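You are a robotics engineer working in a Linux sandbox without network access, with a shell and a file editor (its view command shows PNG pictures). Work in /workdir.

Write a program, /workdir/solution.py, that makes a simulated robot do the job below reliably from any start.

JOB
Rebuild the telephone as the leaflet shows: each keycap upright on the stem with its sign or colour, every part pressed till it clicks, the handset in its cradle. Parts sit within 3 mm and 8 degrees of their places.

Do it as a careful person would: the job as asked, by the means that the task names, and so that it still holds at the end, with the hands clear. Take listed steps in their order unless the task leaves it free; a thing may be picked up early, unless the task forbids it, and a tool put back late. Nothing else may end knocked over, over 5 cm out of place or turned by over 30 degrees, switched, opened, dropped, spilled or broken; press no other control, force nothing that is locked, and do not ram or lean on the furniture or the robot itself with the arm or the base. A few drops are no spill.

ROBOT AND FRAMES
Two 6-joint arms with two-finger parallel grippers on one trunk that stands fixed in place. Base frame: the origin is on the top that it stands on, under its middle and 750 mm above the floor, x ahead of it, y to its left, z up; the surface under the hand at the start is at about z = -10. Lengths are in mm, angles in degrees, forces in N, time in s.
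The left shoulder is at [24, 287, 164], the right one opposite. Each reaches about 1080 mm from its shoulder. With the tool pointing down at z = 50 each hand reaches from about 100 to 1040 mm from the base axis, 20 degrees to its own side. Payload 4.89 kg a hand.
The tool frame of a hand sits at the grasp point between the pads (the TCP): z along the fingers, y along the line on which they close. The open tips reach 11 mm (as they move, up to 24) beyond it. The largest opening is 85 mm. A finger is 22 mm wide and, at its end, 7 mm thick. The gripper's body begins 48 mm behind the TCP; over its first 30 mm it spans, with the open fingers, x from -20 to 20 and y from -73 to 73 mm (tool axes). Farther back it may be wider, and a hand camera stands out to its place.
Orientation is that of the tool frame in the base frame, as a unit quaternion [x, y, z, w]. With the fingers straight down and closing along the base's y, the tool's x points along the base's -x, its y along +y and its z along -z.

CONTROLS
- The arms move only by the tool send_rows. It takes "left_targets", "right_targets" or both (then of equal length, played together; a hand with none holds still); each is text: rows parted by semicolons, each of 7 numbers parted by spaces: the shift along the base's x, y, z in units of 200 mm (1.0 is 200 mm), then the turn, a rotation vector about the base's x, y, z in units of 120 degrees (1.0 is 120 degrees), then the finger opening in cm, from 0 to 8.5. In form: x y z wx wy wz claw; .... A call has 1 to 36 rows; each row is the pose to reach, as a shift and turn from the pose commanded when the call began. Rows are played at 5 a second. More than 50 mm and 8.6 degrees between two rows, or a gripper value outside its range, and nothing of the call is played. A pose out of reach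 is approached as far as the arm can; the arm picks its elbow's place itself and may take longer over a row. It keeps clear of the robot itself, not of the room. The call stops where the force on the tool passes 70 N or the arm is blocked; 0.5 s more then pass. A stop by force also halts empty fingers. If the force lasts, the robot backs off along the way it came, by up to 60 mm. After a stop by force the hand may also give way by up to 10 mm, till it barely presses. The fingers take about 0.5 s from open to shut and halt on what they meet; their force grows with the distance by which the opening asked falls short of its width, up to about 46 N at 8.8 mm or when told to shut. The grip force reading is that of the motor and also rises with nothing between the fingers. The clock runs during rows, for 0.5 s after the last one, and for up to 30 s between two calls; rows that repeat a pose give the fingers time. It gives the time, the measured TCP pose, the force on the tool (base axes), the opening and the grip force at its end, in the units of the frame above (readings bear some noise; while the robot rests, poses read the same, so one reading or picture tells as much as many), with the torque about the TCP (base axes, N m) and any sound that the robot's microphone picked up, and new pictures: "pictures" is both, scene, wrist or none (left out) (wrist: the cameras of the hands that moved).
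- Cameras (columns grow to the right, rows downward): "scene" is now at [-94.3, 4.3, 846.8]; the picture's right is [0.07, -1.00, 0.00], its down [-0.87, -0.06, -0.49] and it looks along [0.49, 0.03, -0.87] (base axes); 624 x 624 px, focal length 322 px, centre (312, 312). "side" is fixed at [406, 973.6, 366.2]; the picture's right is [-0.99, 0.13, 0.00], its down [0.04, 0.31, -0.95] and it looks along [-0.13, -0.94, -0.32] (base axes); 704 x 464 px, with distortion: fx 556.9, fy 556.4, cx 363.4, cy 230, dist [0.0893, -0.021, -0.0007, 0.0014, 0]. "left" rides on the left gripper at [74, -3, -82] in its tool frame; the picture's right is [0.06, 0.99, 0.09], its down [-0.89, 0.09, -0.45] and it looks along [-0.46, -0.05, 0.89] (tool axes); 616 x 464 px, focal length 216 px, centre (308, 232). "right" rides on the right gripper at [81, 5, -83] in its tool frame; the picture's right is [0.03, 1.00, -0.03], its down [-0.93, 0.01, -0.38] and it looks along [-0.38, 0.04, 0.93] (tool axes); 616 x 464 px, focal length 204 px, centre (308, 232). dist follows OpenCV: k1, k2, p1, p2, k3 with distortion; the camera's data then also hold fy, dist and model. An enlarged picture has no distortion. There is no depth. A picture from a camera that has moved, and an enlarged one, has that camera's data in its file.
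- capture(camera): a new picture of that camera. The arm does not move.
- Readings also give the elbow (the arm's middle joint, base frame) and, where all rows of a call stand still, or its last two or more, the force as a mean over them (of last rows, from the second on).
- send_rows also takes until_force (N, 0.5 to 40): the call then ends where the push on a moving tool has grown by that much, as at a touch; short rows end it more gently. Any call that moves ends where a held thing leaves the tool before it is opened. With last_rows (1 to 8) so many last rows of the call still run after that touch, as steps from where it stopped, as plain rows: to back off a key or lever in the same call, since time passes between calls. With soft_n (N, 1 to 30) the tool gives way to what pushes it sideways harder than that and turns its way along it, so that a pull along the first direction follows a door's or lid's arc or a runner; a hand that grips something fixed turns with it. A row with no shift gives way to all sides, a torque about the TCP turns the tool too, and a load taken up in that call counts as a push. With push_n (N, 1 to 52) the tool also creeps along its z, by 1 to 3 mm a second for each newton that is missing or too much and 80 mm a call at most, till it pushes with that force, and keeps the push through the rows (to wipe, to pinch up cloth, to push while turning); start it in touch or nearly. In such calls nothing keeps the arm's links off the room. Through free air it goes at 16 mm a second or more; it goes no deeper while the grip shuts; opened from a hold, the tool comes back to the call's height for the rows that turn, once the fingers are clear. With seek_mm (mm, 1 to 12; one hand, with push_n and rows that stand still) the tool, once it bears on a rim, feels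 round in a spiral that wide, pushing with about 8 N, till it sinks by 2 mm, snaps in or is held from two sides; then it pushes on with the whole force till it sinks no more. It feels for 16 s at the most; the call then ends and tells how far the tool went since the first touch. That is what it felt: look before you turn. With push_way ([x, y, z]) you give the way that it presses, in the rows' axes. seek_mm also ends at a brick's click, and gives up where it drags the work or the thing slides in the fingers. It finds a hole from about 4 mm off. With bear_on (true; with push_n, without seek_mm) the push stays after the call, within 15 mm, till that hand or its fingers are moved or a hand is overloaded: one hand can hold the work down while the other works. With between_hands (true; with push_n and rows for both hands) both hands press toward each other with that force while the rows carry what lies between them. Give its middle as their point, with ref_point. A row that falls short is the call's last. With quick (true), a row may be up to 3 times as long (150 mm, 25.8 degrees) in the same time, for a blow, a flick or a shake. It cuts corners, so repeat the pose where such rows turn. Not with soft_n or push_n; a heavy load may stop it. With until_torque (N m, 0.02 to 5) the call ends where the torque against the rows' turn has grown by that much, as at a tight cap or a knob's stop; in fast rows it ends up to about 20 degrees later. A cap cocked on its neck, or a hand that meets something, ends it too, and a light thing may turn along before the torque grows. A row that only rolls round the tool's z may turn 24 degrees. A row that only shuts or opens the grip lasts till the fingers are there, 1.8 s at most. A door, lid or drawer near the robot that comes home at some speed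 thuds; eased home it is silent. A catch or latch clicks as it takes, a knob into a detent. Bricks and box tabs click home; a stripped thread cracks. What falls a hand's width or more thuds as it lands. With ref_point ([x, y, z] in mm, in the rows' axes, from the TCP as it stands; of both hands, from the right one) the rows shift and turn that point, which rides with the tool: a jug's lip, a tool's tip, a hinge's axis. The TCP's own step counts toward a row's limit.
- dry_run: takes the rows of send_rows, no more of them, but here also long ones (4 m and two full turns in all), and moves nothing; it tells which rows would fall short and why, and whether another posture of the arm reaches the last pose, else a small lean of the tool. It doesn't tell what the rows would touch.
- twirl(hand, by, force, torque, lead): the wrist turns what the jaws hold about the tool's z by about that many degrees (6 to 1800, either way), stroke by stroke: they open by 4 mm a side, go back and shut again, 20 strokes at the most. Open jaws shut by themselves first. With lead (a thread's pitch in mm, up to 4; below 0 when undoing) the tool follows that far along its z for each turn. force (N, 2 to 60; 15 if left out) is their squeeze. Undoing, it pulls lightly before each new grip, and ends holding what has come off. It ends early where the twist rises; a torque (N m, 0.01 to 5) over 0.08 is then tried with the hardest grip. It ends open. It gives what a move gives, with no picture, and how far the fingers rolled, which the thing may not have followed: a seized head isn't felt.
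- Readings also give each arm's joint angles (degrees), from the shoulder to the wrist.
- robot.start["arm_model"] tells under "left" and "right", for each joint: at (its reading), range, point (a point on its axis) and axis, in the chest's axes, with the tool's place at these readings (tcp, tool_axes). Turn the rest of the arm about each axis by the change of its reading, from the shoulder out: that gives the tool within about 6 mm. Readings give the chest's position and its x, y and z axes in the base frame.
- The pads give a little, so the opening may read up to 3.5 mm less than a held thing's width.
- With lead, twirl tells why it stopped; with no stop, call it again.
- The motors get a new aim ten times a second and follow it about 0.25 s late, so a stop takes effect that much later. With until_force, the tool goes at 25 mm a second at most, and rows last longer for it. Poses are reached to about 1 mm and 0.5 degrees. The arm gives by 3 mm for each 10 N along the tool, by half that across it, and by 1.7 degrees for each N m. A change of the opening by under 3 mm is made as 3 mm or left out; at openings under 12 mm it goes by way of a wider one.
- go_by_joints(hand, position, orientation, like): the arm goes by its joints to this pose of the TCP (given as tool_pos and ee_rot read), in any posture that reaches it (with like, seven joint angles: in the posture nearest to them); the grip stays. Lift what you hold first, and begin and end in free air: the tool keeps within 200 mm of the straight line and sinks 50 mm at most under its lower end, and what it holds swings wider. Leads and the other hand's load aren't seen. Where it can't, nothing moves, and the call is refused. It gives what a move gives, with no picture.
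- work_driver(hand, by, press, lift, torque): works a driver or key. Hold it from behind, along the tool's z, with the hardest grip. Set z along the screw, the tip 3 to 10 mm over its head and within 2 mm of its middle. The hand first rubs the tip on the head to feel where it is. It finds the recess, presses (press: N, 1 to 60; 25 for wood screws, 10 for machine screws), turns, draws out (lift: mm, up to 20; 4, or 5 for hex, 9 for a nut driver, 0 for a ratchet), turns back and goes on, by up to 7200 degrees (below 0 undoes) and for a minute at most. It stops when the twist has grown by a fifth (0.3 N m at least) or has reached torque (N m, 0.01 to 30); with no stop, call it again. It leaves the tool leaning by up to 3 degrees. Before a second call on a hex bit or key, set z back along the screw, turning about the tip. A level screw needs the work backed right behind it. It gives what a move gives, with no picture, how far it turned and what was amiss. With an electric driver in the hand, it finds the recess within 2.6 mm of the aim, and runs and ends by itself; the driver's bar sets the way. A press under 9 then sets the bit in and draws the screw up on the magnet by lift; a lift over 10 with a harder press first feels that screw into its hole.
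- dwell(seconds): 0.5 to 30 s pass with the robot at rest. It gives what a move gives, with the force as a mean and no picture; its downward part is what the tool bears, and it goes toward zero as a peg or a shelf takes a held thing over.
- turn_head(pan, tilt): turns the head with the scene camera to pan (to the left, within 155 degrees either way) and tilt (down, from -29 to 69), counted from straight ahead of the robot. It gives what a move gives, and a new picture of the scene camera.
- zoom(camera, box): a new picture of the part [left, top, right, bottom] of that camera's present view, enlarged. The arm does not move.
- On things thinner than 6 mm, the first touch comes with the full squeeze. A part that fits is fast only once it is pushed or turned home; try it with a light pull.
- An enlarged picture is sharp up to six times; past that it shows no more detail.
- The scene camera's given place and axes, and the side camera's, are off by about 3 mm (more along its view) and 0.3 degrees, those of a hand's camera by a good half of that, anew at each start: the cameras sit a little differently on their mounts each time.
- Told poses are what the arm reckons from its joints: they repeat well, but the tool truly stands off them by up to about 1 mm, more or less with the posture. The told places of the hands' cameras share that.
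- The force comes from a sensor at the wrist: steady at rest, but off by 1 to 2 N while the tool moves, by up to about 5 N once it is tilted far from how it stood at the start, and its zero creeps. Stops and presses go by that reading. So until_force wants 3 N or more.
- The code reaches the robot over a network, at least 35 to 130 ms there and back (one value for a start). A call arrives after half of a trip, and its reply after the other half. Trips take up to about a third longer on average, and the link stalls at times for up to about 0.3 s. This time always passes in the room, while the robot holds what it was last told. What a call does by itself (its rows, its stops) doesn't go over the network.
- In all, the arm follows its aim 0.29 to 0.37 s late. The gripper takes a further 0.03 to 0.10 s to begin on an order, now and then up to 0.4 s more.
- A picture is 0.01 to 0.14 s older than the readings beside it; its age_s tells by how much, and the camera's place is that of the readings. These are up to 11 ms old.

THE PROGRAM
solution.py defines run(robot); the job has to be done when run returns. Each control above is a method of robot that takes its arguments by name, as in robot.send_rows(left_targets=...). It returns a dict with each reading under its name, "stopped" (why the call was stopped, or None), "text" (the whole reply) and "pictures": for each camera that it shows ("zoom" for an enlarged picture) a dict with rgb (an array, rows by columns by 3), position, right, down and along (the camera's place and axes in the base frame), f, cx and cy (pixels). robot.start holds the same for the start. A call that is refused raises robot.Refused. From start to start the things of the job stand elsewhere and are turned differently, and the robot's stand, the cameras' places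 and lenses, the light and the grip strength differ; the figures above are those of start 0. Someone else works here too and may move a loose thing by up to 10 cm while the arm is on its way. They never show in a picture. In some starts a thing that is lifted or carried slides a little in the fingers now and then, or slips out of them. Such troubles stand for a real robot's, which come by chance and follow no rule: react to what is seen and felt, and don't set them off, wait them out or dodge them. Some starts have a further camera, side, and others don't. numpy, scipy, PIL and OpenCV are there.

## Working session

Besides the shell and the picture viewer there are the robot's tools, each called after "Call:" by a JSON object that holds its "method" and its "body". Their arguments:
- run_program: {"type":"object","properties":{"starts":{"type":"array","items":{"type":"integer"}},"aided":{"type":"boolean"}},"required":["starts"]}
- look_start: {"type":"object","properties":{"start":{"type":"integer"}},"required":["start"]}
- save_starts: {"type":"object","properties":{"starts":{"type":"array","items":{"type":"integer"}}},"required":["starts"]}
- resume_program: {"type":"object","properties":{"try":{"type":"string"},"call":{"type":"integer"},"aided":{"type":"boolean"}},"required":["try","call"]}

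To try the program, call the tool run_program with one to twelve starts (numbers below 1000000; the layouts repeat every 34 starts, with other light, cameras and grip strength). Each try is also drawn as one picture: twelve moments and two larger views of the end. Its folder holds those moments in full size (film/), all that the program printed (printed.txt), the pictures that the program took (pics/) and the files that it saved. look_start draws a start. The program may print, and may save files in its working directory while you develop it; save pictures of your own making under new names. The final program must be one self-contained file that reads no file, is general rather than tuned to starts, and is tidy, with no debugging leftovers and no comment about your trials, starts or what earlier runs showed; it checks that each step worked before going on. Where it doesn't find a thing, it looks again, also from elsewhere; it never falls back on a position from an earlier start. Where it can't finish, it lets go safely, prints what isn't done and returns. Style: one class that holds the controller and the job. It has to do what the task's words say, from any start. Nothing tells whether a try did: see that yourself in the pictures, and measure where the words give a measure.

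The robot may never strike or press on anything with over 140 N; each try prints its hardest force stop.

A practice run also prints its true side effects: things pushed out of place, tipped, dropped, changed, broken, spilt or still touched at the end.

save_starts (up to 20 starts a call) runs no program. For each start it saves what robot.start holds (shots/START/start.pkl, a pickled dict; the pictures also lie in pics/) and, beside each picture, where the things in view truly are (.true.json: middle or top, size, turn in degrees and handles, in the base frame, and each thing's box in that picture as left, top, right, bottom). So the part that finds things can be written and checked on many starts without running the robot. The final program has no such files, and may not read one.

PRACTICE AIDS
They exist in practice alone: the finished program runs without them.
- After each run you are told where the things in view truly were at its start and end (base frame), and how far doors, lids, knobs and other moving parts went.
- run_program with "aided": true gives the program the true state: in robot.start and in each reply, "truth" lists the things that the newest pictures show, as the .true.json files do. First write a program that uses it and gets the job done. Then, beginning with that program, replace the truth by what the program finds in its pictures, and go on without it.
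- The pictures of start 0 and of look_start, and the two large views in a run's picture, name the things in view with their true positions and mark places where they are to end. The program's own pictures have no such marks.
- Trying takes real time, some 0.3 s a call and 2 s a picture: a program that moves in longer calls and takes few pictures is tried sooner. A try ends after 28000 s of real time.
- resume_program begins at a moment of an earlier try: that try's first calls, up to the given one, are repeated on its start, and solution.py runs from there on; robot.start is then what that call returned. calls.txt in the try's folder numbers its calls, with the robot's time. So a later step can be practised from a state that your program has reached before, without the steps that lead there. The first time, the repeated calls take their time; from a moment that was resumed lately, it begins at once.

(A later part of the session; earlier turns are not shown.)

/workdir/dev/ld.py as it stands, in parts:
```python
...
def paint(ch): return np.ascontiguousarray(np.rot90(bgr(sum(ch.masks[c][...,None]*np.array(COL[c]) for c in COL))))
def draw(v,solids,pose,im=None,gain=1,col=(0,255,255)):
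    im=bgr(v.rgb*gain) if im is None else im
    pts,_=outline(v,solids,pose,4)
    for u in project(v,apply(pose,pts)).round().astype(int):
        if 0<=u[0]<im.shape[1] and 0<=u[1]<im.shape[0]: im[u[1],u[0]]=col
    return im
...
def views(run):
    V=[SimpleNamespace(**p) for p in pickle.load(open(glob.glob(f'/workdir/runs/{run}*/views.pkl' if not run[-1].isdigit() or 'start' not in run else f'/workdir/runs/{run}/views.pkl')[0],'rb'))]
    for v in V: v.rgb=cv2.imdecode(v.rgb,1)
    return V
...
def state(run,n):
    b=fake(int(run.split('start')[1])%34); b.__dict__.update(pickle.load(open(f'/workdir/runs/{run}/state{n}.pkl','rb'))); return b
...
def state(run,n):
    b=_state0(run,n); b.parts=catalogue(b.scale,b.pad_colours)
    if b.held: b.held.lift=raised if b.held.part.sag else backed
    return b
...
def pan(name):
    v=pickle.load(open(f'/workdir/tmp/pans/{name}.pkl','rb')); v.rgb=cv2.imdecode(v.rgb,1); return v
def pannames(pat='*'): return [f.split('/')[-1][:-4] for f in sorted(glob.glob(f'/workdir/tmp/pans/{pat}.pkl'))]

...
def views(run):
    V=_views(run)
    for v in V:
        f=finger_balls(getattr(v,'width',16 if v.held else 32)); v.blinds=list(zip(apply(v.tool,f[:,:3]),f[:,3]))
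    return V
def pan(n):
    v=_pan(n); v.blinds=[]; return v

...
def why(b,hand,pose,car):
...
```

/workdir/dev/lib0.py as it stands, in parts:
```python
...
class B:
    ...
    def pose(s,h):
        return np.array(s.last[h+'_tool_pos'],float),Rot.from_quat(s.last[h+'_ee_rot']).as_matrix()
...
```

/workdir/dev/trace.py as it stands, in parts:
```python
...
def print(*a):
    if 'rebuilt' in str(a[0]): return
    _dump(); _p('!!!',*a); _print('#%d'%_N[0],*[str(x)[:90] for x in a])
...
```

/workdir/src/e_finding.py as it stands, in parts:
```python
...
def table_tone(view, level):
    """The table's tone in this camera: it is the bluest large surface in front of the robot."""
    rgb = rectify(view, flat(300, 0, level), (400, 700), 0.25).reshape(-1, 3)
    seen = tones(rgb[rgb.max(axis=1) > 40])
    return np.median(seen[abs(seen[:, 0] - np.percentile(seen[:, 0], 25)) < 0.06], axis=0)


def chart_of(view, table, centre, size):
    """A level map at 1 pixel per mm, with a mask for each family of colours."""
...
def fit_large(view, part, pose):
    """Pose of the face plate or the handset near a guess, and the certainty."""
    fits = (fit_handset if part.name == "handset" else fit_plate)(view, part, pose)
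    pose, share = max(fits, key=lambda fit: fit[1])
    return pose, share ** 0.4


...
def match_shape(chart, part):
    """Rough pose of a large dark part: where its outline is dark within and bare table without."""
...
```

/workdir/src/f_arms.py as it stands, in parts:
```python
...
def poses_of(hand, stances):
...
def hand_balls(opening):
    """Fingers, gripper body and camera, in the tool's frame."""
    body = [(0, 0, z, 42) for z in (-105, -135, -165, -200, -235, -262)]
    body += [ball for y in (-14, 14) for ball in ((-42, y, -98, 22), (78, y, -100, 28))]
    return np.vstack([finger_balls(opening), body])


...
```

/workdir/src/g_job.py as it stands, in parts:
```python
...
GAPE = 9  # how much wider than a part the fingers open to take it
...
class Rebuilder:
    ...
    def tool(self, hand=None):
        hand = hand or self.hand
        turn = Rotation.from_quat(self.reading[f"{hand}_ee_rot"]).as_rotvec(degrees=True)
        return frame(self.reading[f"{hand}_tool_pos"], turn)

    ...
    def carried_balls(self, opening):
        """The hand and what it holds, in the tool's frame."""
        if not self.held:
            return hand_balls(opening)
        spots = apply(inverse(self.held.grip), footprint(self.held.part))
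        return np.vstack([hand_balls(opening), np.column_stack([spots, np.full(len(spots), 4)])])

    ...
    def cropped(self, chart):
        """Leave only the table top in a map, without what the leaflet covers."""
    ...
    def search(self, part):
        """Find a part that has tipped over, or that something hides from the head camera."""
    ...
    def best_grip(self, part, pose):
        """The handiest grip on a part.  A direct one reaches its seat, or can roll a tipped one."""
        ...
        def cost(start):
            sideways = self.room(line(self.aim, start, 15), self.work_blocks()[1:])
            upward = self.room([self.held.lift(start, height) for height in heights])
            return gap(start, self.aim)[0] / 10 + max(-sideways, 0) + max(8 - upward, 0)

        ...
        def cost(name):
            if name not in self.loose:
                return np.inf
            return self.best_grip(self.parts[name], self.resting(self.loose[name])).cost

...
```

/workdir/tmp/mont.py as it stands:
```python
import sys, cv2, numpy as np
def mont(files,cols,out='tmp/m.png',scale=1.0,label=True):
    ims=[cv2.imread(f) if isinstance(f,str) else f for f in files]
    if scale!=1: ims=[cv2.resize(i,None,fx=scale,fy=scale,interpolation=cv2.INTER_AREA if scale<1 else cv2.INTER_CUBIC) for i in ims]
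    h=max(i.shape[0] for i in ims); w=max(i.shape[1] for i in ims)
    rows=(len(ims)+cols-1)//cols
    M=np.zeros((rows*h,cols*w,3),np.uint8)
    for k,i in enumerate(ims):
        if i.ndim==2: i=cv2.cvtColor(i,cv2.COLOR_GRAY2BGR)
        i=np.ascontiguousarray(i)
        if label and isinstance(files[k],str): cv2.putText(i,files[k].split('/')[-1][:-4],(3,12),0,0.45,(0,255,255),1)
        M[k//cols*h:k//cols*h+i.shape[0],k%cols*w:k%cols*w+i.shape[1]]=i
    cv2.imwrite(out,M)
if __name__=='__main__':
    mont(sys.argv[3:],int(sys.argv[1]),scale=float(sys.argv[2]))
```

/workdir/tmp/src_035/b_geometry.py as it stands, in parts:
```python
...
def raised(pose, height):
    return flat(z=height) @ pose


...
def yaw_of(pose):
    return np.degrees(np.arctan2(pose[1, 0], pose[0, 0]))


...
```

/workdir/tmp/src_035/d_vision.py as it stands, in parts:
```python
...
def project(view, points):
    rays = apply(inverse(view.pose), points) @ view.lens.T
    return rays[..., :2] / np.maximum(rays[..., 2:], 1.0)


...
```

```bash
cd /workdir && cat dev/ld.py dev/sub.py; cat dev/trace.py; sed -n 775,945p runs/038_start26/log.txt | grep -v ' pic ' | cut -c1-260
```

```text
import glob,pickle,sys,time
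sys.path.insert(0,'/workdir/tmp')
from mont import mont
exec(''.join(open(f).read() for f in sorted(glob.glob('/workdir/src/*.py'))))
def load(run):
    return pickle.load(open(f'/workdir/runs/{run}/pics.pkl','rb'))
def bgr(a): return np.ascontiguousarray(np.clip(a,0,255).astype(np.uint8)[...,::-1])
RUNS=['006_start0','006_start10']+['008_start%d'%k for k in (1,2,3,4,6,8,11,12,16,18)]
def canvas(run):
    import os
    f=f'/workdir/tmp/canvas_{run}.pkl'
    if os.path.exists(f):
        d=pickle.load(open(f,'rb')); return d
    P=load(run); full=[p for p in P if p['tag']=='full'][0]
    C=cv2.resize(full['rgb'],None,fx=6,fy=6,interpolation=cv2.INTER_CUBIC)
    for p in P:
        if p['tag']=='tile':
            A=np.float32([[1,0,full['cx']*6-p['cx']],[0,1,full['cy']*6-p['cy']]]).round()
            cv2.warpAffine(p['rgb'],A,C.shape[1::-1],dst=C,borderMode=cv2.BORDER_TRANSPARENT)
    d=dict(full,rgb=C,f=full['f']*6,cx=full['cx']*6,cy=full['cy']*6)
    return d
def shrink(d,k):
    return dict(d,rgb=cv2.resize(d['rgb'],None,fx=1/k,fy=1/k,interpolation=cv2.INTER_AREA),f=d['f']/k,cx=d['cx']/k,cy=d['cy']/k)
def truth(run):
    import json
    s=int(run.split('start')[1])%34
    T={}
    for f in glob.glob(f'/workdir/shots/{s}/pics/*.true.json'):
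        j=json.load(open(f))
        for t in (j if isinstance(j,list) else j['things']): T[t['name'].split()[0]]=t
    return T
COL=dict(table=(90,110,140),neutral=(255,255,255),warm=(255,100,0),blue=(0,0,255),green=(0,200,0),dark=(40,40,40),other=(0,160,160))
def paint(ch): return np.ascontiguousarray(np.rot90(bgr(sum(ch.masks[c][...,None]*np.array(COL[c]) for c in COL))))
def draw(v,solids,pose,im=None,gain=1,col=(0,255,255)):
    im=bgr(v.rgb*gain) if im is None else im
    pts,_=outline(v,solids,pose,4)
    for u in project(v,apply(pose,pts)).round().astype(int):
        if 0<=u[0]<im.shape[1] and 0<=u[1]<im.shape[0]: im[u[1],u[0]]=col
    return im
def v0(p):
    v=view_of(p); v.pose=v.pose@frame([-1.489,1.499,-0.169],[-0.103,-0.014,-0.136]); return v
np.set_printoptions(suppress=True,precision=2,linewidth=200)
def views(run):
    V=[SimpleNamespace(**p) for p in pickle.load(open(glob.glob(f'/workdir/runs/{run}*/views.pkl' if not run[-1].isdigit() or 'start' not in run else f'/workdir/runs/{run}/views.pkl')[0],'rb'))]
    for v in V: v.rgb=cv2.imdecode(v.rgb,1)
    return V
def fake(s=0):
    return Rebuilder(SimpleNamespace(Refused=ValueError,start=pickle.load(open(f'/workdir/shots/{s}/start.pkl','rb'))))

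def state(run,n):
    b=fake(int(run.split('start')[1])%34); b.__dict__.update(pickle.load(open(f'/workdir/runs/{run}/state{n}.pkl','rb'))); return b
_state0=state
def state(run,n):
    b=_state0(run,n); b.parts=catalogue(b.scale,b.pad_colours)
    if b.held: b.held.lift=raised if b.held.part.sag else backed
    return b
import __main__
class Refused(Exception): pass
__main__.Refused=Refused
import json
def pans(run):
    """all head panoramas of a run, from its pics folder"""
    out=[];cur=[]
    for f in sorted(glob.glob(f'/workdir/runs/{run}/pics/*zoom.json'),key=lambda f:int(f.split('/')[-1].split('_')[0])):
        j=json.load(open(f))
        if j['position'][2]>800 and abs(j['position'][1])<30: cur.append((f,j))
        if len(cur)==18: out.append(cur); cur=[]
    def make(cur):
        ims=[cv2.imread(f[:-4]+'png')[...,::-1] for f,_ in cur]
        return view_of(dict(cur[0][1],rgb=np.vstack([np.hstack(ims[6*k:6*k+6]) for k in range(3)])))
    return [lambda c=c: make(c) for c in out]
def pan(name):
    v=pickle.load(open(f'/workdir/tmp/pans/{name}.pkl','rb')); v.rgb=cv2.imdecode(v.rgb,1); return v
def pannames(pat='*'): return [f.split('/')[-1][:-4] for f in sorted(glob.glob(f'/workdir/tmp/pans/{pat}.pkl'))]

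def wrap(angle): return (angle + 180) % 360 - 180

_views,_pan=views,pan
def views(run):
    V=_views(run)
    for v in V:
        f=finger_balls(getattr(v,'width',16 if v.held else 32)); v.blinds=list(zip(apply(v.tool,f[:,:3]),f[:,3]))
    return V
def pan(n):
    v=_pan(n); v.blinds=[]; return v

def mapped(n,seated=()):
    """a Rebuilder that has surveyed a stored panorama, both arms parked"""
    v=pan(n); b=fake(0); b.park=lambda:0; b.panorama=lambda *a:v; b.level=v.level
    b.aims=dict(PARKED); b.survey(); b.view=v; b.map_in_doubt=False
    return b
def layout(k):
    b=fake(0); b.__dict__.update(pickle.load(open('/workdir/tmp/layouts.pkl','rb'))[k]); b.parts=catalogue(b.scale,b.pad_colours); b.aims=dict(PARKED); b.map_in_doubt=False
    return b
def why(b,hand,pose,car):
    st=stances_of(hand,pose); up,lo,tool,res=arm_balls(hand,st,car); S=b.surroundings(hand)
    out=[]
    for nm,balls in (('up',up[0,3:]),('lo',lo[0]),('tool',tool[0])):
        D=np.array([distance_to([bl],balls[:,:3])-balls[:,3] for bl in S]); i,j=np.unravel_index(D.argmin(),D.shape)
        out.append('%s%d/b%d %.0f'%(nm,j,i,D.min()))
    own=(norm(tool[:, :, None, :3] - up[:, None, :, :3]) - tool[..., 3:] - up[:, None, :, 3])[0]-10
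    return ' '.join(out)+' own%s %.0f res %.0f st %s'%(np.array(np.unravel_index(own.argmin(),own.shape)),own.min(),res[0],st[0].round())
def sub(f,a,b):
    f='/workdir/'+f
    s=open(f).read(); assert s.count(a)==1,(f,a[:80],s.count(a)); open(f,'w').write(s.replace(a,b))
def redef(f,name,new):
    """replace a function or method by name"""
    import ast
    f='/workdir/'+f; s=open(f).read(); L=s.split('\n')
    n,=[n for n in ast.walk(ast.parse(s)) if isinstance(n,ast.FunctionDef) and n.name==name]
    L[n.lineno-1:n.end_lineno+(not new)]=new.strip('\n').split('\n') if new else []
    open(f,'w').write('\n'.join(L))
G='src/g_job.py'; F='src/f_arms.py'; E='src/e_finding.py'; D='src/d_vision.py'; C='src/c_parts.py'; B='src/b_geometry.py'; A='src/a_head.py'

# ======== development tracing
import time as _time, pickle as _pickle, traceback as _tb
np.set_printoptions(suppress=True, precision=2, linewidth=200)
_LOG=[]; _T0=_time.time(); _PICS=[]; _N=[0]; _TRUTH={}
def _p(*a):
    _LOG.append(' '.join(str(x) for x in a))
def _f(p): return '(%.1f %.1f %.1f|%.1f)'%(*p[:3,3],yaw_of(p))
def _wrapf(name,show):
    f=globals()[name]
    def g(*a,**k):
        r=f(*a,**k)
        t=show(a,r)
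        if t: _p('     ',name,t)
        return r
    globals()[name]=g
_wrapf('fit_outline',lambda a,r: _B[0]._in in('track_phone','seen_grip') and '%s d%s %.2f'%(_f(r[0]),_f(inverse(a[2])@r[0]),r[1]))
_wrapf('calibrate',lambda a,r: '%s %s phone %s s %.4f level %.2f'%(r[0][:3,3],turn_of(r[0]),_f(r[1]),r[2],r[1][2,3]-32*r[2]))
_wrapf('route',lambda a,r: r and len(r)>2 and 'via %d'%(len(r)-2))
class _Robot:
    def __init__(s,r): s._r=r; s.start=r.start; s.Refused=r.Refused
    def __getattr__(s,n):
        f=getattr(s._r,n)
        def g(**k):
            _N[0]+=1; r=f(**k)
            for t in r.get('truth') or []: _TRUTH[t['name'].split()[0]]=t
            if n=='send_rows':
                h='left' if 'left_targets' in k else 'right'
                _p('      #%d t=%.1f %s n=%d'%(_N[0],r['t'],h[0],k[h+'_targets'].count(';')+1),r[h+'_tool_pos'],'F',r[h+'_wrist_force'],'w',r[h+'_gripper_width'],r.get('heard') or '',r['stopped'] or '',{q:v for q,v in r.items() if q not in s.start and q not in('truth','heard') and 'allow' not in q and 'so far' not in q and 'mean' not in q} or '')
            return r
        return g
def _wrapm(name,show=lambda s,a,r:''):
    f=getattr(Rebuilder,name)
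    def g(s,*a,**k):
        _p('  >',name,*[getattr(x,'name',x) for x in a if isinstance(x,(str,int,float)) or hasattr(x,'name')]); s._in=name
        r=f(s,*a,**k)
        t=show(s,a,r)
        if t: _p('  <',name,t)
        return r
    setattr(Rebuilder,name,g)
for _n in 'mount insert set_down calibrate_hand_camera search press_from_above park check_hold track_phone press stand_up slip_on slide_phone_home lift'.split():
    if hasattr(Rebuilder,_n): _wrapm(_n)
_wrapm('survey',lambda s,a,r:'phone %s s %.3f missing %s %s'%(_f(s.phone),s.scale,[n for n in s.parts if n not in s.loose and n not in s.seated and not s.parts[n].pitch],{n:_f(p) for n,p in s.loose.items()}))
_wrapm('approach',lambda s,a,r:'%s w %.1f lean %.0f cost %.1f direct %s'%(r.hand,r.width,np.degrees(np.arcsin(r.grip[2,0])),r.cost,r.direct))
_wrapm('measure')
_wrapf('examine',lambda a,r: _B[0]._in=='measure' and '%s %s %.3f'%(r[0],_f(r[1]),r[2]))
_wrapf('fit_large',lambda a,r: _B[0]._in=='measure' and '%s %.3f'%(_f(r[0]),r[1]))
_wrapm('pick',lambda s,a,r:'held %s'%_f(inverse(s.held.grip)))
_wrapm('seen_grip',lambda s,a,r:'%s d%.1f'%(_f(inverse(r)),gap(r,s.held.grip)[0]))
_pic=Rebuilder.picture
def _picture(s,c,b):
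    v=_pic(s,c,b)
    if c!='scene':
        _PICS.append(dict(n=_N[0],tag=getattr(s,'_in',''),hand=c,rgb=v.rgb,lens=v.lens,pose=v.pose,tool=s.tool(),width=s.width,phone=s.phone,scale=s.scale,level=s.level,held=s.held and (s.held.part.name,s.held.grip),seated=list(s.seated),truth=dict(_TRUTH)))
        _p('      pic %d #%d'%(len(_PICS)-1,_N[0]))
    return v
Rebuilder.picture=_picture
_print=print
def print(*a):
    if 'rebuilt' in str(a[0]): return
    _dump(); _p('!!!',*a); _print('#%d'%_N[0],*[str(x)[:90] for x in a])
_B=[]
def _dump():
    h=_B[0].held
    _pickle.dump({k:v for k,v in _B[0].__dict__.items() if k not in('robot','cameras','mishaps')}|{'held':h and SimpleNamespace(**{k:v for k,v in vars(h).items() if not callable(v)}),'reading':{k:v for k,v in _B[0].reading.items() if k!='pictures'},'truth':dict(_TRUTH)},open('state%d.pkl'%_N[0],'wb'))
def _main(b): b.rebuild()
def run(robot):
    b=Rebuilder(_Robot(robot)); _B.append(b)
    try: _main(b)
    except Exception: _dump(); _print(_tb.format_exc()[-600:])
    open('log.txt','w').write('\n'.join(_LOG)+'\n')
    for p in _PICS: p['rgb']=cv2.imencode('.png',p['rgb'])[1]
    _pickle.dump(_PICS,open('views.pkl','wb'))
    _print('seated %d t=%.0f real=%.0f cpu=%.0f'%(len(b.seated),b.reading['t'],_time.time()-_T0,_time.process_time()))
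      #430 t=628.9 l n=1 [261.6, -16.5, 57.0] F [0.7, 0.1, 0.4] w 15.6   
      #431 t=630.0 l n=2 [261.6, -16.5, 56.9] F [0.7, -0.7, 0.0] w 19.6   
      #432 t=631.1 l n=2 [261.9, -16.5, 89.5] F [0.5, -0.6, -1.5] w 19.6   
  > mount handset
  > approach handset
  > search handset
  > stand_up handset
      #433 t=633.1 l n=6 [176.8, -0.3, 115.4] F [0.9, -1.4, -1.7] w 32.5   
  > stand_up handset
!!! handset: no hand can get at it
  > mount handset
  > approach handset
!!! handset: no hand can get at it
  > survey
  > park
      route via 1
      #440 t=647.6 l n=18 [-74.6, 175.5, 704.9] F [0.9, -0.5, -1.2] w 20.3   
  < survey phone (267.7 -122.6 28.9|-85.3) s 0.976 missing ['handset'] {}
  > mount handset
  > approach handset
  > search handset
  > stand_up handset
      route via 1
      #459 t=657.7 l n=18 [173.5, -25.1, 114.7] F [1.0, -1.2, -1.0] w 32.5   
  > stand_up handset
      #466 t=664.1 l n=14 [258.1, -501.6, 115.0] F [0.3, 0.3, -1.7] w 32.5   
  > stand_up handset
      route via 2
      #473 t=674.8 l n=35 [283.5, 544.7, 115.4] F [1.1, -1.8, -1.2] w 32.5   
  > stand_up handset
      #480 t=682.9 l n=14 [93.7, 138.2, 115.0] F [0.5, -0.6, -1.8] w 32.5   
  > stand_up handset
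      #487 t=690.3 l n=9 [106.3, -90.1, 114.9] F [0.5, -0.8, -1.8] w 32.5   
  > stand_up handset
      #494 t=698.4 l n=18 [455.9, -190.8, 140.8] F [0.0, -0.5, -0.6] w 32.5   
  > stand_up handset
      route via 3
      #501 t=706.1 l n=24 [517.4, 348.0, 114.9] F [-0.1, 0.0, -1.7] w 32.5   
  > stand_up handset
      route via 2
      #508 t=716.0 l n=36 [313.3, -375.0, 114.8] F [0.2, -0.2, -1.8] w 32.5   
  > stand_up handset
      #515 t=722.0 l n=8 [316.8, -130.0, 115.2] F [0.7, -1.4, -1.4] w 32.5   
  > stand_up handset
      #522 t=727.6 l n=7 [304.3, 81.4, 115.5] F [0.5, -1.0, -1.1] w 32.5   
  > stand_up handset
      #529 t=733.7 l n=8 [268.0, 316.2, 115.0] F [0.7, -1.9, -0.5] w 32.5   
  > stand_up handset
  > park
      #536 t=745.0 l n=19 [-73.7, 175.3, 705.4] F [0.7, -0.7, -1.0] w 20.3   
      route via 1
      #537 t=750.6 r n=23 [137.2, 309.2, 100.4] F [-1.8, 0.0, 0.4] w 40.1   
  > measure handset
      fit_large (125.1 309.7 -2.3|85.8) 0.988
  < approach right w 31.2 lean 45 cost 125.1 direct False
  > pick
      #539 t=752.5 r n=4 [138.1, 308.9, 87.1] F [-3.0, 0.6, 0.4] w 40.1   {'right hand out of reach, approached as far as the arm can': "row 1 (row 1: the arm would meet the robot's body; short by 6.0 mm and 0.0 degrees)"}
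!!! handset: the arm fell short
  > survey
  > park
      route via 2
      #540 t=758.0 r n=22 [-73.5, -175.3, 705.7] F [-0.9, 0.1, 0.4] w 19.9   
  < survey phone (267.7 -122.6 28.9|-85.3) s 0.976 missing ['handset'] {}
  > mount handset
  > approach handset
  > search handset
  > stand_up handset
      route via 1
      #559 t=768.3 r n=19 [176.7, -0.3, 115.2] F [-1.3, 0.3, -0.3] w 31.9   
  > stand_up handset
!!! handset: no hand can get at it
  > survey
  > park
      route via 1
      #566 t=777.2 r n=18 [-73.9, -175.1, 704.8] F [-1.6, 0.8, -0.4] w 19.9   
  < survey phone (267.7 -122.6 28.9|-85.3) s 0.976 missing ['handset'] {}
  > mount handset
  > approach handset
  > search handset
  > stand_up handset
      #585 t=787.0 r n=18 [173.3, -25.1, 115.6] F [-1.8, -0.2, 0.6] w 31.9   
  > stand_up handset
!!! handset: no hand can get at it
  > survey
  > park
      #592 t=797.6 r n=18 [-74.2, -175.1, 704.7] F [-1.3, 0.0, -0.6] w 19.9   
```

```bash
cd /workdir && export OMP_NUM_THREADS=1 OPENBLAS_NUM_THREADS=1 && cat > tmp/q20.py <<'EOF'
exec(open('/workdir/dev/ld.py').read())
print(pannames('038_start26*'))
V=views('038_start26')
b=state('038_start26',539)
ims=[]
hs=b.parts['handset']; pose=b.loose['handset']
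ims.append(cv2.resize(draw(V[169],hs.solids,pose,gain=1.5),(616,464)))
ns=pannames('038_start26*')
for n in (ns[0],ns[3]):
    v=pan(n)
    u=project(v,pose[:3,3]).astype(int)
    im=draw(v,hs.solids,pose,gain=1.5)
    ims.append(cv2.resize(im[max(u[1]-300,0):u[1]+300,max(u[0]-400,0):u[0]+400],(616,464)))
    ch=chart_of(v, table_tone(v, b.level), (380, 0, b.level), (1000, 1800))
    p=paint(b.cropped(ch))
    m=match_shape(ch,hs); print(m[:3,3],yaw_of(m)); r=fit_large(v,hs,m); print(r[0][:3,3],yaw_of(r[0]),r[1]); r=fit_large(v,hs,pose); print(r[0][:3,3],yaw_of(r[0]),r[1])
ims.append(cv2.resize(p[536:1000,300:916],(616,464)))
mont(ims,2)
EOF
python tmp/q20.py
```

```text
['038_start26_0', '038_start26_1', '038_start26_2', '038_start26_3']Traceback (most recent call last):
  File "/workdir/tmp/q20.py", line 4, in <module>
    b=state('038_start26',539)
  File "<string>", line 54, in state
  File "<string>", line 51, in state
  File "<string>", line 48, in fake
FileNotFoundError: [Errno 2] No such file or directory: '/workdir/shots/26/start.pkl'
```

View /workdir/tmp/m.png

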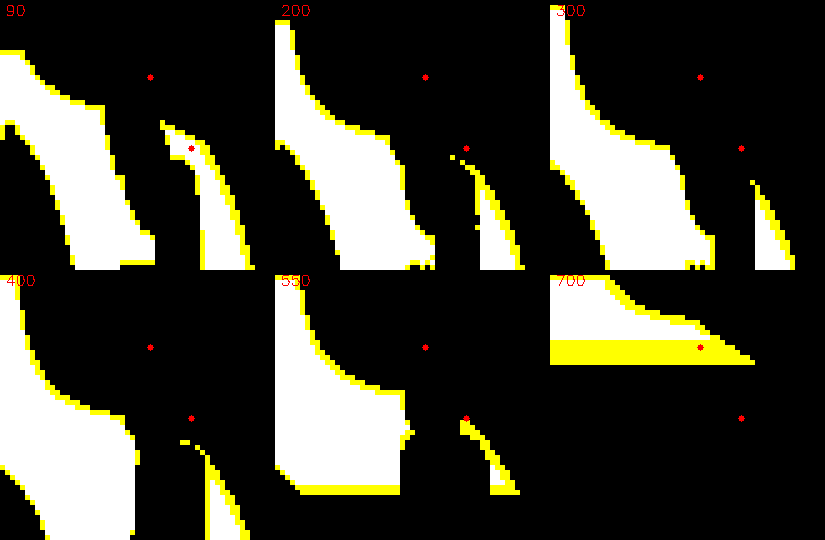

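```bash
cd /workdir && export OMP_NUM_THREADS=1 OPENBLAS_NUM_THREADS=1 && sed -i "s/b=fake(int(run.split('start')\[1\])%34)/b=fake(0)/" dev/ld.py && python tmp/q20.py
```

```text
['038_start26_0', '038_start26_1', '038_start26_2', '038_start26_3']
[118.96 310.06  -2.34] 84.0
[118.61 309.07  -2.34] 85.98837160534084 0.9476480436487318
[118.61 309.07  -2.34] 85.98840859312466 0.9476480436487318
[  51.54 -339.15   -2.34] 90.0
[  44.62 -329.25   -2.34] 90.35679639589335 0.635087830989374
[118.67 309.07  -2.34] 85.9924825514121 0.955776807785292
```

View /workdir/tmp/m.png

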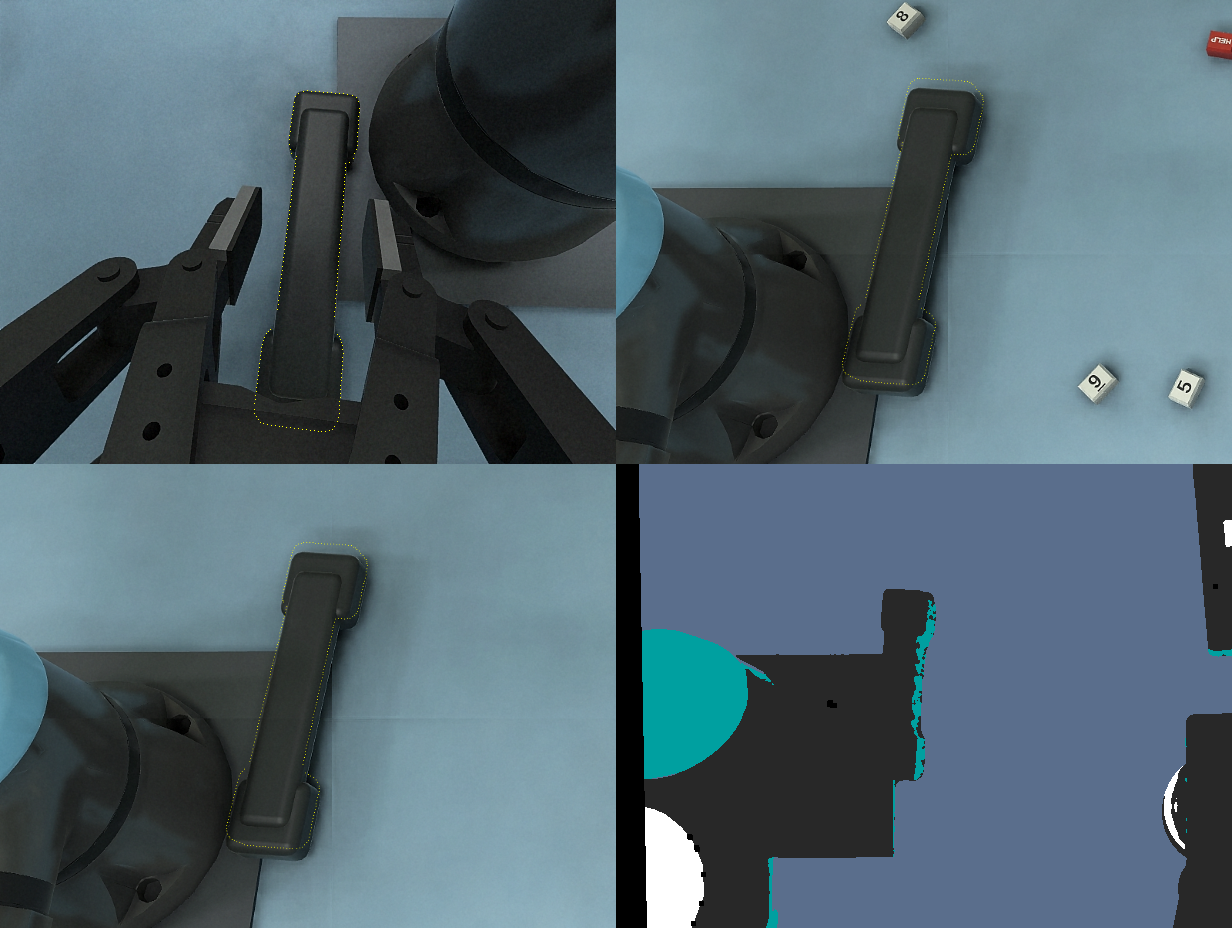

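```bash
cd /workdir && export OMP_NUM_THREADS=1 OPENBLAS_NUM_THREADS=1 && cat > tmp/q21.py <<'EOF'
exec(open('/workdir/dev/ld.py').read())
import re,os
for f in sorted(glob.glob('/workdir/runs/03[3-8]*/log.txt')):
    L=open(f).read().split('\n'); run=f.split('/')[-2]
    for i,l in enumerate(L):
        if 'fell short' in l:
            n=int(re.search(r'#(\d+)',L[i-1]).group(1))
            print(run,L[i-1][6:60],L[i-1][L[i-1].find('arm can')+9:][:200])
            try: b=state(run,n)
            except Exception as e: print(e); continue
            h=b.hand; car=b.carried_balls(b.width)
            print('   at  ',why(b,h,b.tool(),car))
            want=poses_of(h,b.bad_stances[-1][1])[0]
            print('   want',want[:3,3],why(b,h,want,car))
b=state('038_start26',539); b.bad_stances=[]
hs=b.parts['handset']; pose=b.loose['handset']
G0=hs.grips
for g in G0:
    hs.grips=[g]; c=b.best_grip(hs,pose)
    if c.cost<np.inf: print(g[0],g[3],c.hand,c.cost.round(),np.degrees(np.arcsin(c.grip[2,0])).round(),[why(b,c.hand,raised(pose@c.grip,z),hand_balls(c.width+GAPE))[:60] for z in (0,64)])
EOF
python tmp/q21.py
```

```text
038_start21 #382 t=564.5 l n=17 [204.8, 464.6, 91.0] F [1.2, 1.1,   "row 15 (row 15: the arm would meet the robot's body; short by 5.0 mm and 4.0 degrees)"}
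   at   up0/b1 62 lo8/b1 110 tool4/b0 24 own[28  0] 16 res 88 st [ 77. 279.  91.  58.   1.   0.]
   want [200.25 467.34  91.35] up0/b1 62 lo8/b1 110 tool0/b0 21 own[28  0] 11 res 84 st [ 81. 278.  91.  60.   1.  -0.]
038_start21 #383 t=567.4 l n=3 [203.9, 465.6, 91.0] F [1.4, 1.0, -  "row 1 (row 1: the arm would meet the robot's body; short by 4.0 mm and 3.0 degrees)"}
   at   up0/b1 62 lo8/b1 111 tool4/b0 24 own[28  0] 16 res 87 st [ 78. 280.  91.  58.   1.   0.]
   want [200.25 467.34  91.35] up0/b1 62 lo8/b1 110 tool0/b0 21 own[28  0] 11 res 84 st [ 81. 278.  91.  60.   1.  -0.]
038_start26 #539 t=752.5 r n=4 [138.1, 308.9, 87.1] F [-3.0, 0.6,   "row 1 (row 1: the arm would meet the robot's body; short by 6.0 mm and 0.0 degrees)"}
   at   up3/b8 72 lo11/b33 100 tool8/b0 8 own[47  7] 361 res 104 st [ 61. 746.  87.  23.  40. -57.]
   want [138.62 308.67  73.08] up3/b8 71 lo11/b33 94 tool8/b0 5 own[47  7] 362 res 104 st [ 61. 746.  73.  23.  40. -56.]
038_start26 #692 t=903.2 r n=4 [139.3, 308.6, 84.9] F [-1.7, -0.2,  "row 1 (row 1: the arm would meet the robot's body; short by 4.0 mm and 0.0 degrees)"}
   at   up0/b3 72 lo11/b33 99 tool20/b0 8 own[45  7] 374 res 47 st [ 61. 746.  85.  23.  40. 124.]
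   want [138.97 308.15  73.08] up3/b8 71 lo11/b33 93 tool20/b0 6 own[45  7] 374 res 47 st [ 61. 746.  73.  23.  40. 124.]
038_start26 #793 t=1020.1 r n=4 [136.1, 308.8, 91.3] F [-1.2, 0.2,  "row 1 (row 1: the arm would meet the robot's body; short by 8.0 mm and 0.0 degrees)"}
   at   up4/b8 62 lo0/b8 127 tool8/b0 9 own[45  7] 369 res 101 st [ 64. 734.  91.  12.  28. -66.]
   want [135.73 308.82  74.55] up4/b8 60 lo18/b1 125 tool8/b0 4 own[45  7] 368 res 101 st [ 64. 734.  75.  12.  28. -66.]
038_start26 #922 t=1151.3 r n=4 [136.3, 309.0, 91.3] F [-1.6, 0.4,  "row 1 (row 1: the arm would meet the robot's body; short by 8.0 mm and 0.0 degrees)"}
   at   up4/b8 61 lo0/b8 127 tool20/b0 9 own[45  7] 370 res 57 st [ 64. 735.  91.  12.  28. 114.]
   want [136.19 308.79  74.55] up4/b8 60 lo0/b8 126 tool20/b0 5 own[45  7] 368 res 57 st [ 64. 734.  75.  12.  28. 114.]
0 0.0 right 134.0 45.0 ['up3/b8 65 lo11/b33 80 tool8/b0 1 own[47  7] 367 res 104 st [', 'up0/b3 72 lo11/b33 109 tool8/b0 12 own[47  7] 360 res 104 st']
30 -3.9030321997188087 right 129.0 -45.0 ['up3/b8 66 lo11/b33 78 tool20/b0 4 own[45  7] 372 res 47 st [', 'up0/b3 72 lo11/b33 106 tool20/b0 14 own[44  7] 374 res 47 st']
30 3.9030321997188087 right 125.0 45.0 ['up3/b8 66 lo11/b33 78 tool8/b0 4 own[47  7] 366 res 104 st [', 'up0/b3 72 lo11/b33 106 tool8/b0 14 own[47  7] 359 res 104 st']
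70 -7.806064399437617 right 159.0 -45.0 ['up3/b8 67 lo11/b33 75 tool20/b0 6 own[45  7] 372 res 47 st [', 'up0/b3 72 lo11/b33 103 tool20/b0 16 own[44  7] 374 res 47 st']
70 7.806064399437617 right 155.0 45.0 ['up3/b8 67 lo11/b33 75 tool8/b0 6 own[47  7] 365 res 105 st [', 'up0/b3 72 lo11/b33 103 tool8/b0 16 own[47  7] 358 res 105 st']
90 -19.515160998594045 right 157.0 -15.0 ['up4/b8 44 lo18/b1 84 tool33/b0 4 own[45  7] 360 res 62 st [ ', 'up4/b8 56 lo18/b1 113 tool20/b0 21 own[45  7] 366 res 62 st ']
90 19.515160998594045 right 154.0 15.0 ['up4/b8 44 lo18/b1 84 tool16/b0 4 own[45  7] 360 res 97 st [ ', 'up4/b8 56 lo18/b1 113 tool49/b1 5 own[45  7] 366 res 97 st [']
104 -33.17577369760988 right 160.0 -15.0 ['up4/b8 48 lo18/b1 95 tool33/b0 16 own[45  7] 360 res 61 st [', 'up4/b8 58 lo0/b8 122 tool20/b0 31 own[45  7] 366 res 61 st [']
104 33.17577369760988 right 161.0 15.0 ['up4/b8 48 lo18/b1 95 tool49/b1 11 own[45  7] 360 res 98 st [', 'up4/b8 58 lo0/b8 122 tool49/b1 12 own[45  7] 366 res 98 st [']
136 -64.40003129536035 right 175.0 -0.0 ['up4/b8 39 lo18/b1 71 tool34/b0 28 own[45  7] 355 res 65 st [', 'up4/b8 52 lo18/b1 104 tool46/b1 40 own[45  7] 362 res 65 st ']
136 64.40003129536035 right 182.0 -0.0 ['up4/b8 39 lo18/b1 71 tool49/b1 11 own[45  7] 355 res 96 st [', 'up4/b8 52 lo18/b1 104 tool49/b1 11 own[45  7] 362 res 96 st ']
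```

```bash
cd /workdir && export OMP_NUM_THREADS=1 OPENBLAS_NUM_THREADS=1 && grep -A40 'mount handset' runs/038_start21/log.txt | grep 'approach \|pick ' ; cat src/d_vision.py | sed -n 1,138p; cat > tmp/q22.py <<'EOF'
exec(open('/workdir/dev/ld.py').read())
for n in (439,565,591):
    b=state('038_start26',n); p=b.loose['handset']; print(p[:3,3],yaw_of(p))
EOF
python tmp/q22.py
```

```text
  > approach handset
  > approach handset
  > approach handset
  < approach left w 44.6 lean 45 cost 207.3 direct False
  < pick held (27.0 0.0 84.1|90.0)
  > approach handset
  < approach left w 33.2 lean 15 cost 15.2 direct True
  < pick held (-7.3 0.0 40.5|90.0)

# ---------------------------------------------------------------------------------- pictures

def view_of(picture):
    """A picture with its camera matrix, the camera's pose, and balls that block its sight."""
    pose = frame(picture["position"])
    axes = np.column_stack([picture["right"], picture["down"], picture["along"]])
    pose[:3, :3] = Rotation.from_matrix(axes).as_matrix()
    lens = np.array([[picture["f"], 0, picture["cx"] - 0.5],
                     [0, picture["f"], picture["cy"] - 0.5], [0, 0, 1]])
    return SimpleNamespace(rgb=np.uint8(picture["rgb"]), lens=lens, pose=pose, blinds=[])


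def project(view, points):
    rays = apply(inverse(view.pose), points) @ view.lens.T
    return rays[..., :2] / np.maximum(rays[..., 2:], 1.0)


def in_sight(view, points):
    """Which points lie well inside the picture, and behind none of its blinds."""
    pixels, rays = project(view, points), points - view.pose[:3, 3]
    seen = ((pixels > 6) & (pixels < np.array(view.rgb.shape[1::-1]) - 7)).all(axis=1)
    for centre, radius in view.blinds:
        seen &= norm(np.cross(rays, centre - view.pose[:3, 3])) > radius * norm(rays)
    return seen


def onto_level(view, pixels, z):
    """Where the rays through these pixels meet the level z."""
    pixels = np.atleast_2d(pixels)
    rays = np.column_stack([pixels, np.ones(len(pixels))]) @ (
        view.pose[:3, :3] @ inverse(view.lens)).T
    return view.pose[:3, 3] + rays * (z - view.pose[2, 3]) / np.minimum(rays[:, 2:], -1e-3)


def rectify(view, pose, size, density):
    """The x-y plane of a pose as seen from straight above, at so many pixels per mm."""
    width, height = (int(round(side * density)) for side in size)
    plane = np.array([[1, 0, -(width - 1) / 2], [0, -1, (height - 1) / 2], [0, 0, 0],
                      [0, 0, density]]) / density
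    warp = view.lens @ (inverse(view.pose) @ pose)[:3] @ plane
    return np.float32(cv2.warpPerspective(view.rgb, warp, (width, height),
                                          flags=cv2.INTER_LINEAR | cv2.WARP_INVERSE_MAP))


def density_at(view, point):
    """Pixels per mm at a point."""
    return view.lens[0, 0] / max(apply(inverse(view.pose), point)[2], 1.0)


def sample(view, pixels):
    return cv2.remap(view.rgb, np.float32(pixels), None, cv2.INTER_LINEAR,
                     borderMode=cv2.BORDER_REPLICATE)


def tones(rgb):
    """Warmth, greenness and lightness on a log scale; shade changes only the last."""
    logs = np.log(np.asarray(rgb, np.float32) + 4)
    return logs @ np.float32([[1, -0.5, 1 / 3], [0, 1, 1 / 3], [-1, -0.5, 1 / 3]])


def outline(view, solids, pose, spacing):
    """Points (in the solids' own frame) on their joint silhouette, and its outward normals."""
    flats = [project(view, apply(pose, solid)).astype(np.float32) for solid in solids]
    hulls = [cv2.convexHull(pixels, returnPoints=False)[:, 0] for pixels in flats]
    points, normals = [], []
    for own, (solid, pixels, hull) in enumerate(zip(solids, flats, hulls)):
        others = [flats[k][hulls[k]] for k in range(len(solids)) if k != own]
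        for first, second in zip(hull, np.roll(hull, -1)):
            side = pixels[second] - pixels[first]
            count = min(int(round(norm(side) / spacing)), 80)
            for share in (np.arange(count) + 0.5) / max(count, 1):
                pixel = (pixels[first] + share * side).tolist()
                if all(cv2.pointPolygonTest(other, pixel, True) < -3 for other in others):
                    points.append(solid[first] + share * (solid[second] - solid[first]))
                    normals.append(np.array([side[1], -side[0]]) / norm(side))
    return np.reshape(points, (-1, 3)), np.reshape(normals, (-1, 2))


def find_edges(view, solids, pose, contrast, reach):
    """Search across a silhouette for the steepest outward fall of the tone 'contrast'."""
    points, normals = outline(view, solids, pose, 6)
    seen = in_sight(view, apply(pose, points))
    points, normals = points[seen], normals[seen]
    pixels = project(view, apply(pose, points))
    if not len(points):
        return SimpleNamespace(points=points, normals=normals, pixels=pixels, sought=0)
    half = max(reach * density_at(view, pose[:3, 3]), 2.0) + 4
    steps = np.arange(-half, half + 0.1, 0.5)
    across = pixels[:, None] + normals[:, None] * steps[:, None]
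    along = (normals[:, ::-1] * (1, -1))[:, None]
    strips = [sample(view, across + along * k) for k in range(-2, 3)]
    profile = tones(np.mean(strips, axis=0)) @ contrast
    fall = -ndimage.gaussian_filter1d(profile, 2.4, axis=1, order=1)[:, 8:-8]
    best = fall.argmax(axis=1)
    rows, peak = np.arange(len(best)), np.clip(best, 1, fall.shape[1] - 2)
    before, top, after = (fall[rows, peak + k] for k in (-1, 0, 1))
    offset = steps[peak + 8] + 0.25 * (before - after) / np.minimum(before - 2 * top + after, -1e-9)
    found = (best == peak) & (top > 0.008)
    return SimpleNamespace(points=points[found], normals=normals[found], sought=len(points),
                           pixels=(pixels + normals * offset[:, None])[found])


def edge_misses(view, edges, pose, scale=1.0):
    """How far, in pixels, the found edges lie from the model's."""
    return ((project(view, apply(pose, edges.points * scale)) - edges.pixels)
            * edges.normals).sum(axis=1)


def fit_outline(view, solids, pose, contrast, reaches, freedoms=(0, 1, 5), halo=0):
    """Move convex solids until their silhouette lies on the picture's edges.

    Blur may grow or shrink the silhouette all round by up to 'halo' pixels.
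    Returns the pose and the share of the silhouette that agrees with the picture.
    """
    def misses(x):
        return edge_misses(view, edges, nudge(pose, freedoms, x[1:])) + halo * np.tanh(x[0])

    for reach in reaches:
        edges = find_edges(view, solids, pose, contrast, reach)
        if len(edges.points) < 8:
            return pose, 0.0
        slack = max(0.4, 0.2 * reach * density_at(view, pose[:3, 3]))
        best = least_squares(lambda x: np.append(misses(x), 0.02 * x), np.zeros(len(freedoms) + 1),
                             loss="cauchy", f_scale=slack, max_nfev=15).x
        share = (abs(misses(best)) < max(1.5, 2 * slack)).sum() / edges.sought
        pose = nudge(pose, freedoms, best[1:])
    return pose, share


def align(view, solids, pose, contrast, reach):
    """Shift a silhouette to where all its sides show an edge, so that no inner edge misleads."""
    points, normals = outline(view, solids, pose, 4)
    shifts = reach * np.mgrid[-1:1:49j, -1:1:49j, :1].reshape(3, -1).T
    pixels = project(view, apply(pose, points + shifts[:, None]))
    inner, outer = (tones(sample(view, pixels + step * normals)) for step in (-2.5, 2.5))
    votes = np.arcsinh((inner - outer) @ contrast / 0.1).sum(axis=1)
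    return pose @ frame(shifts[votes.argmax()])
[182.9  -82.52  -2.34] 4.453961386776201
[182.22 -82.19  -2.34] 4.465761280822864
[182.79 -81.87  -2.34] 4.559462542582707
```

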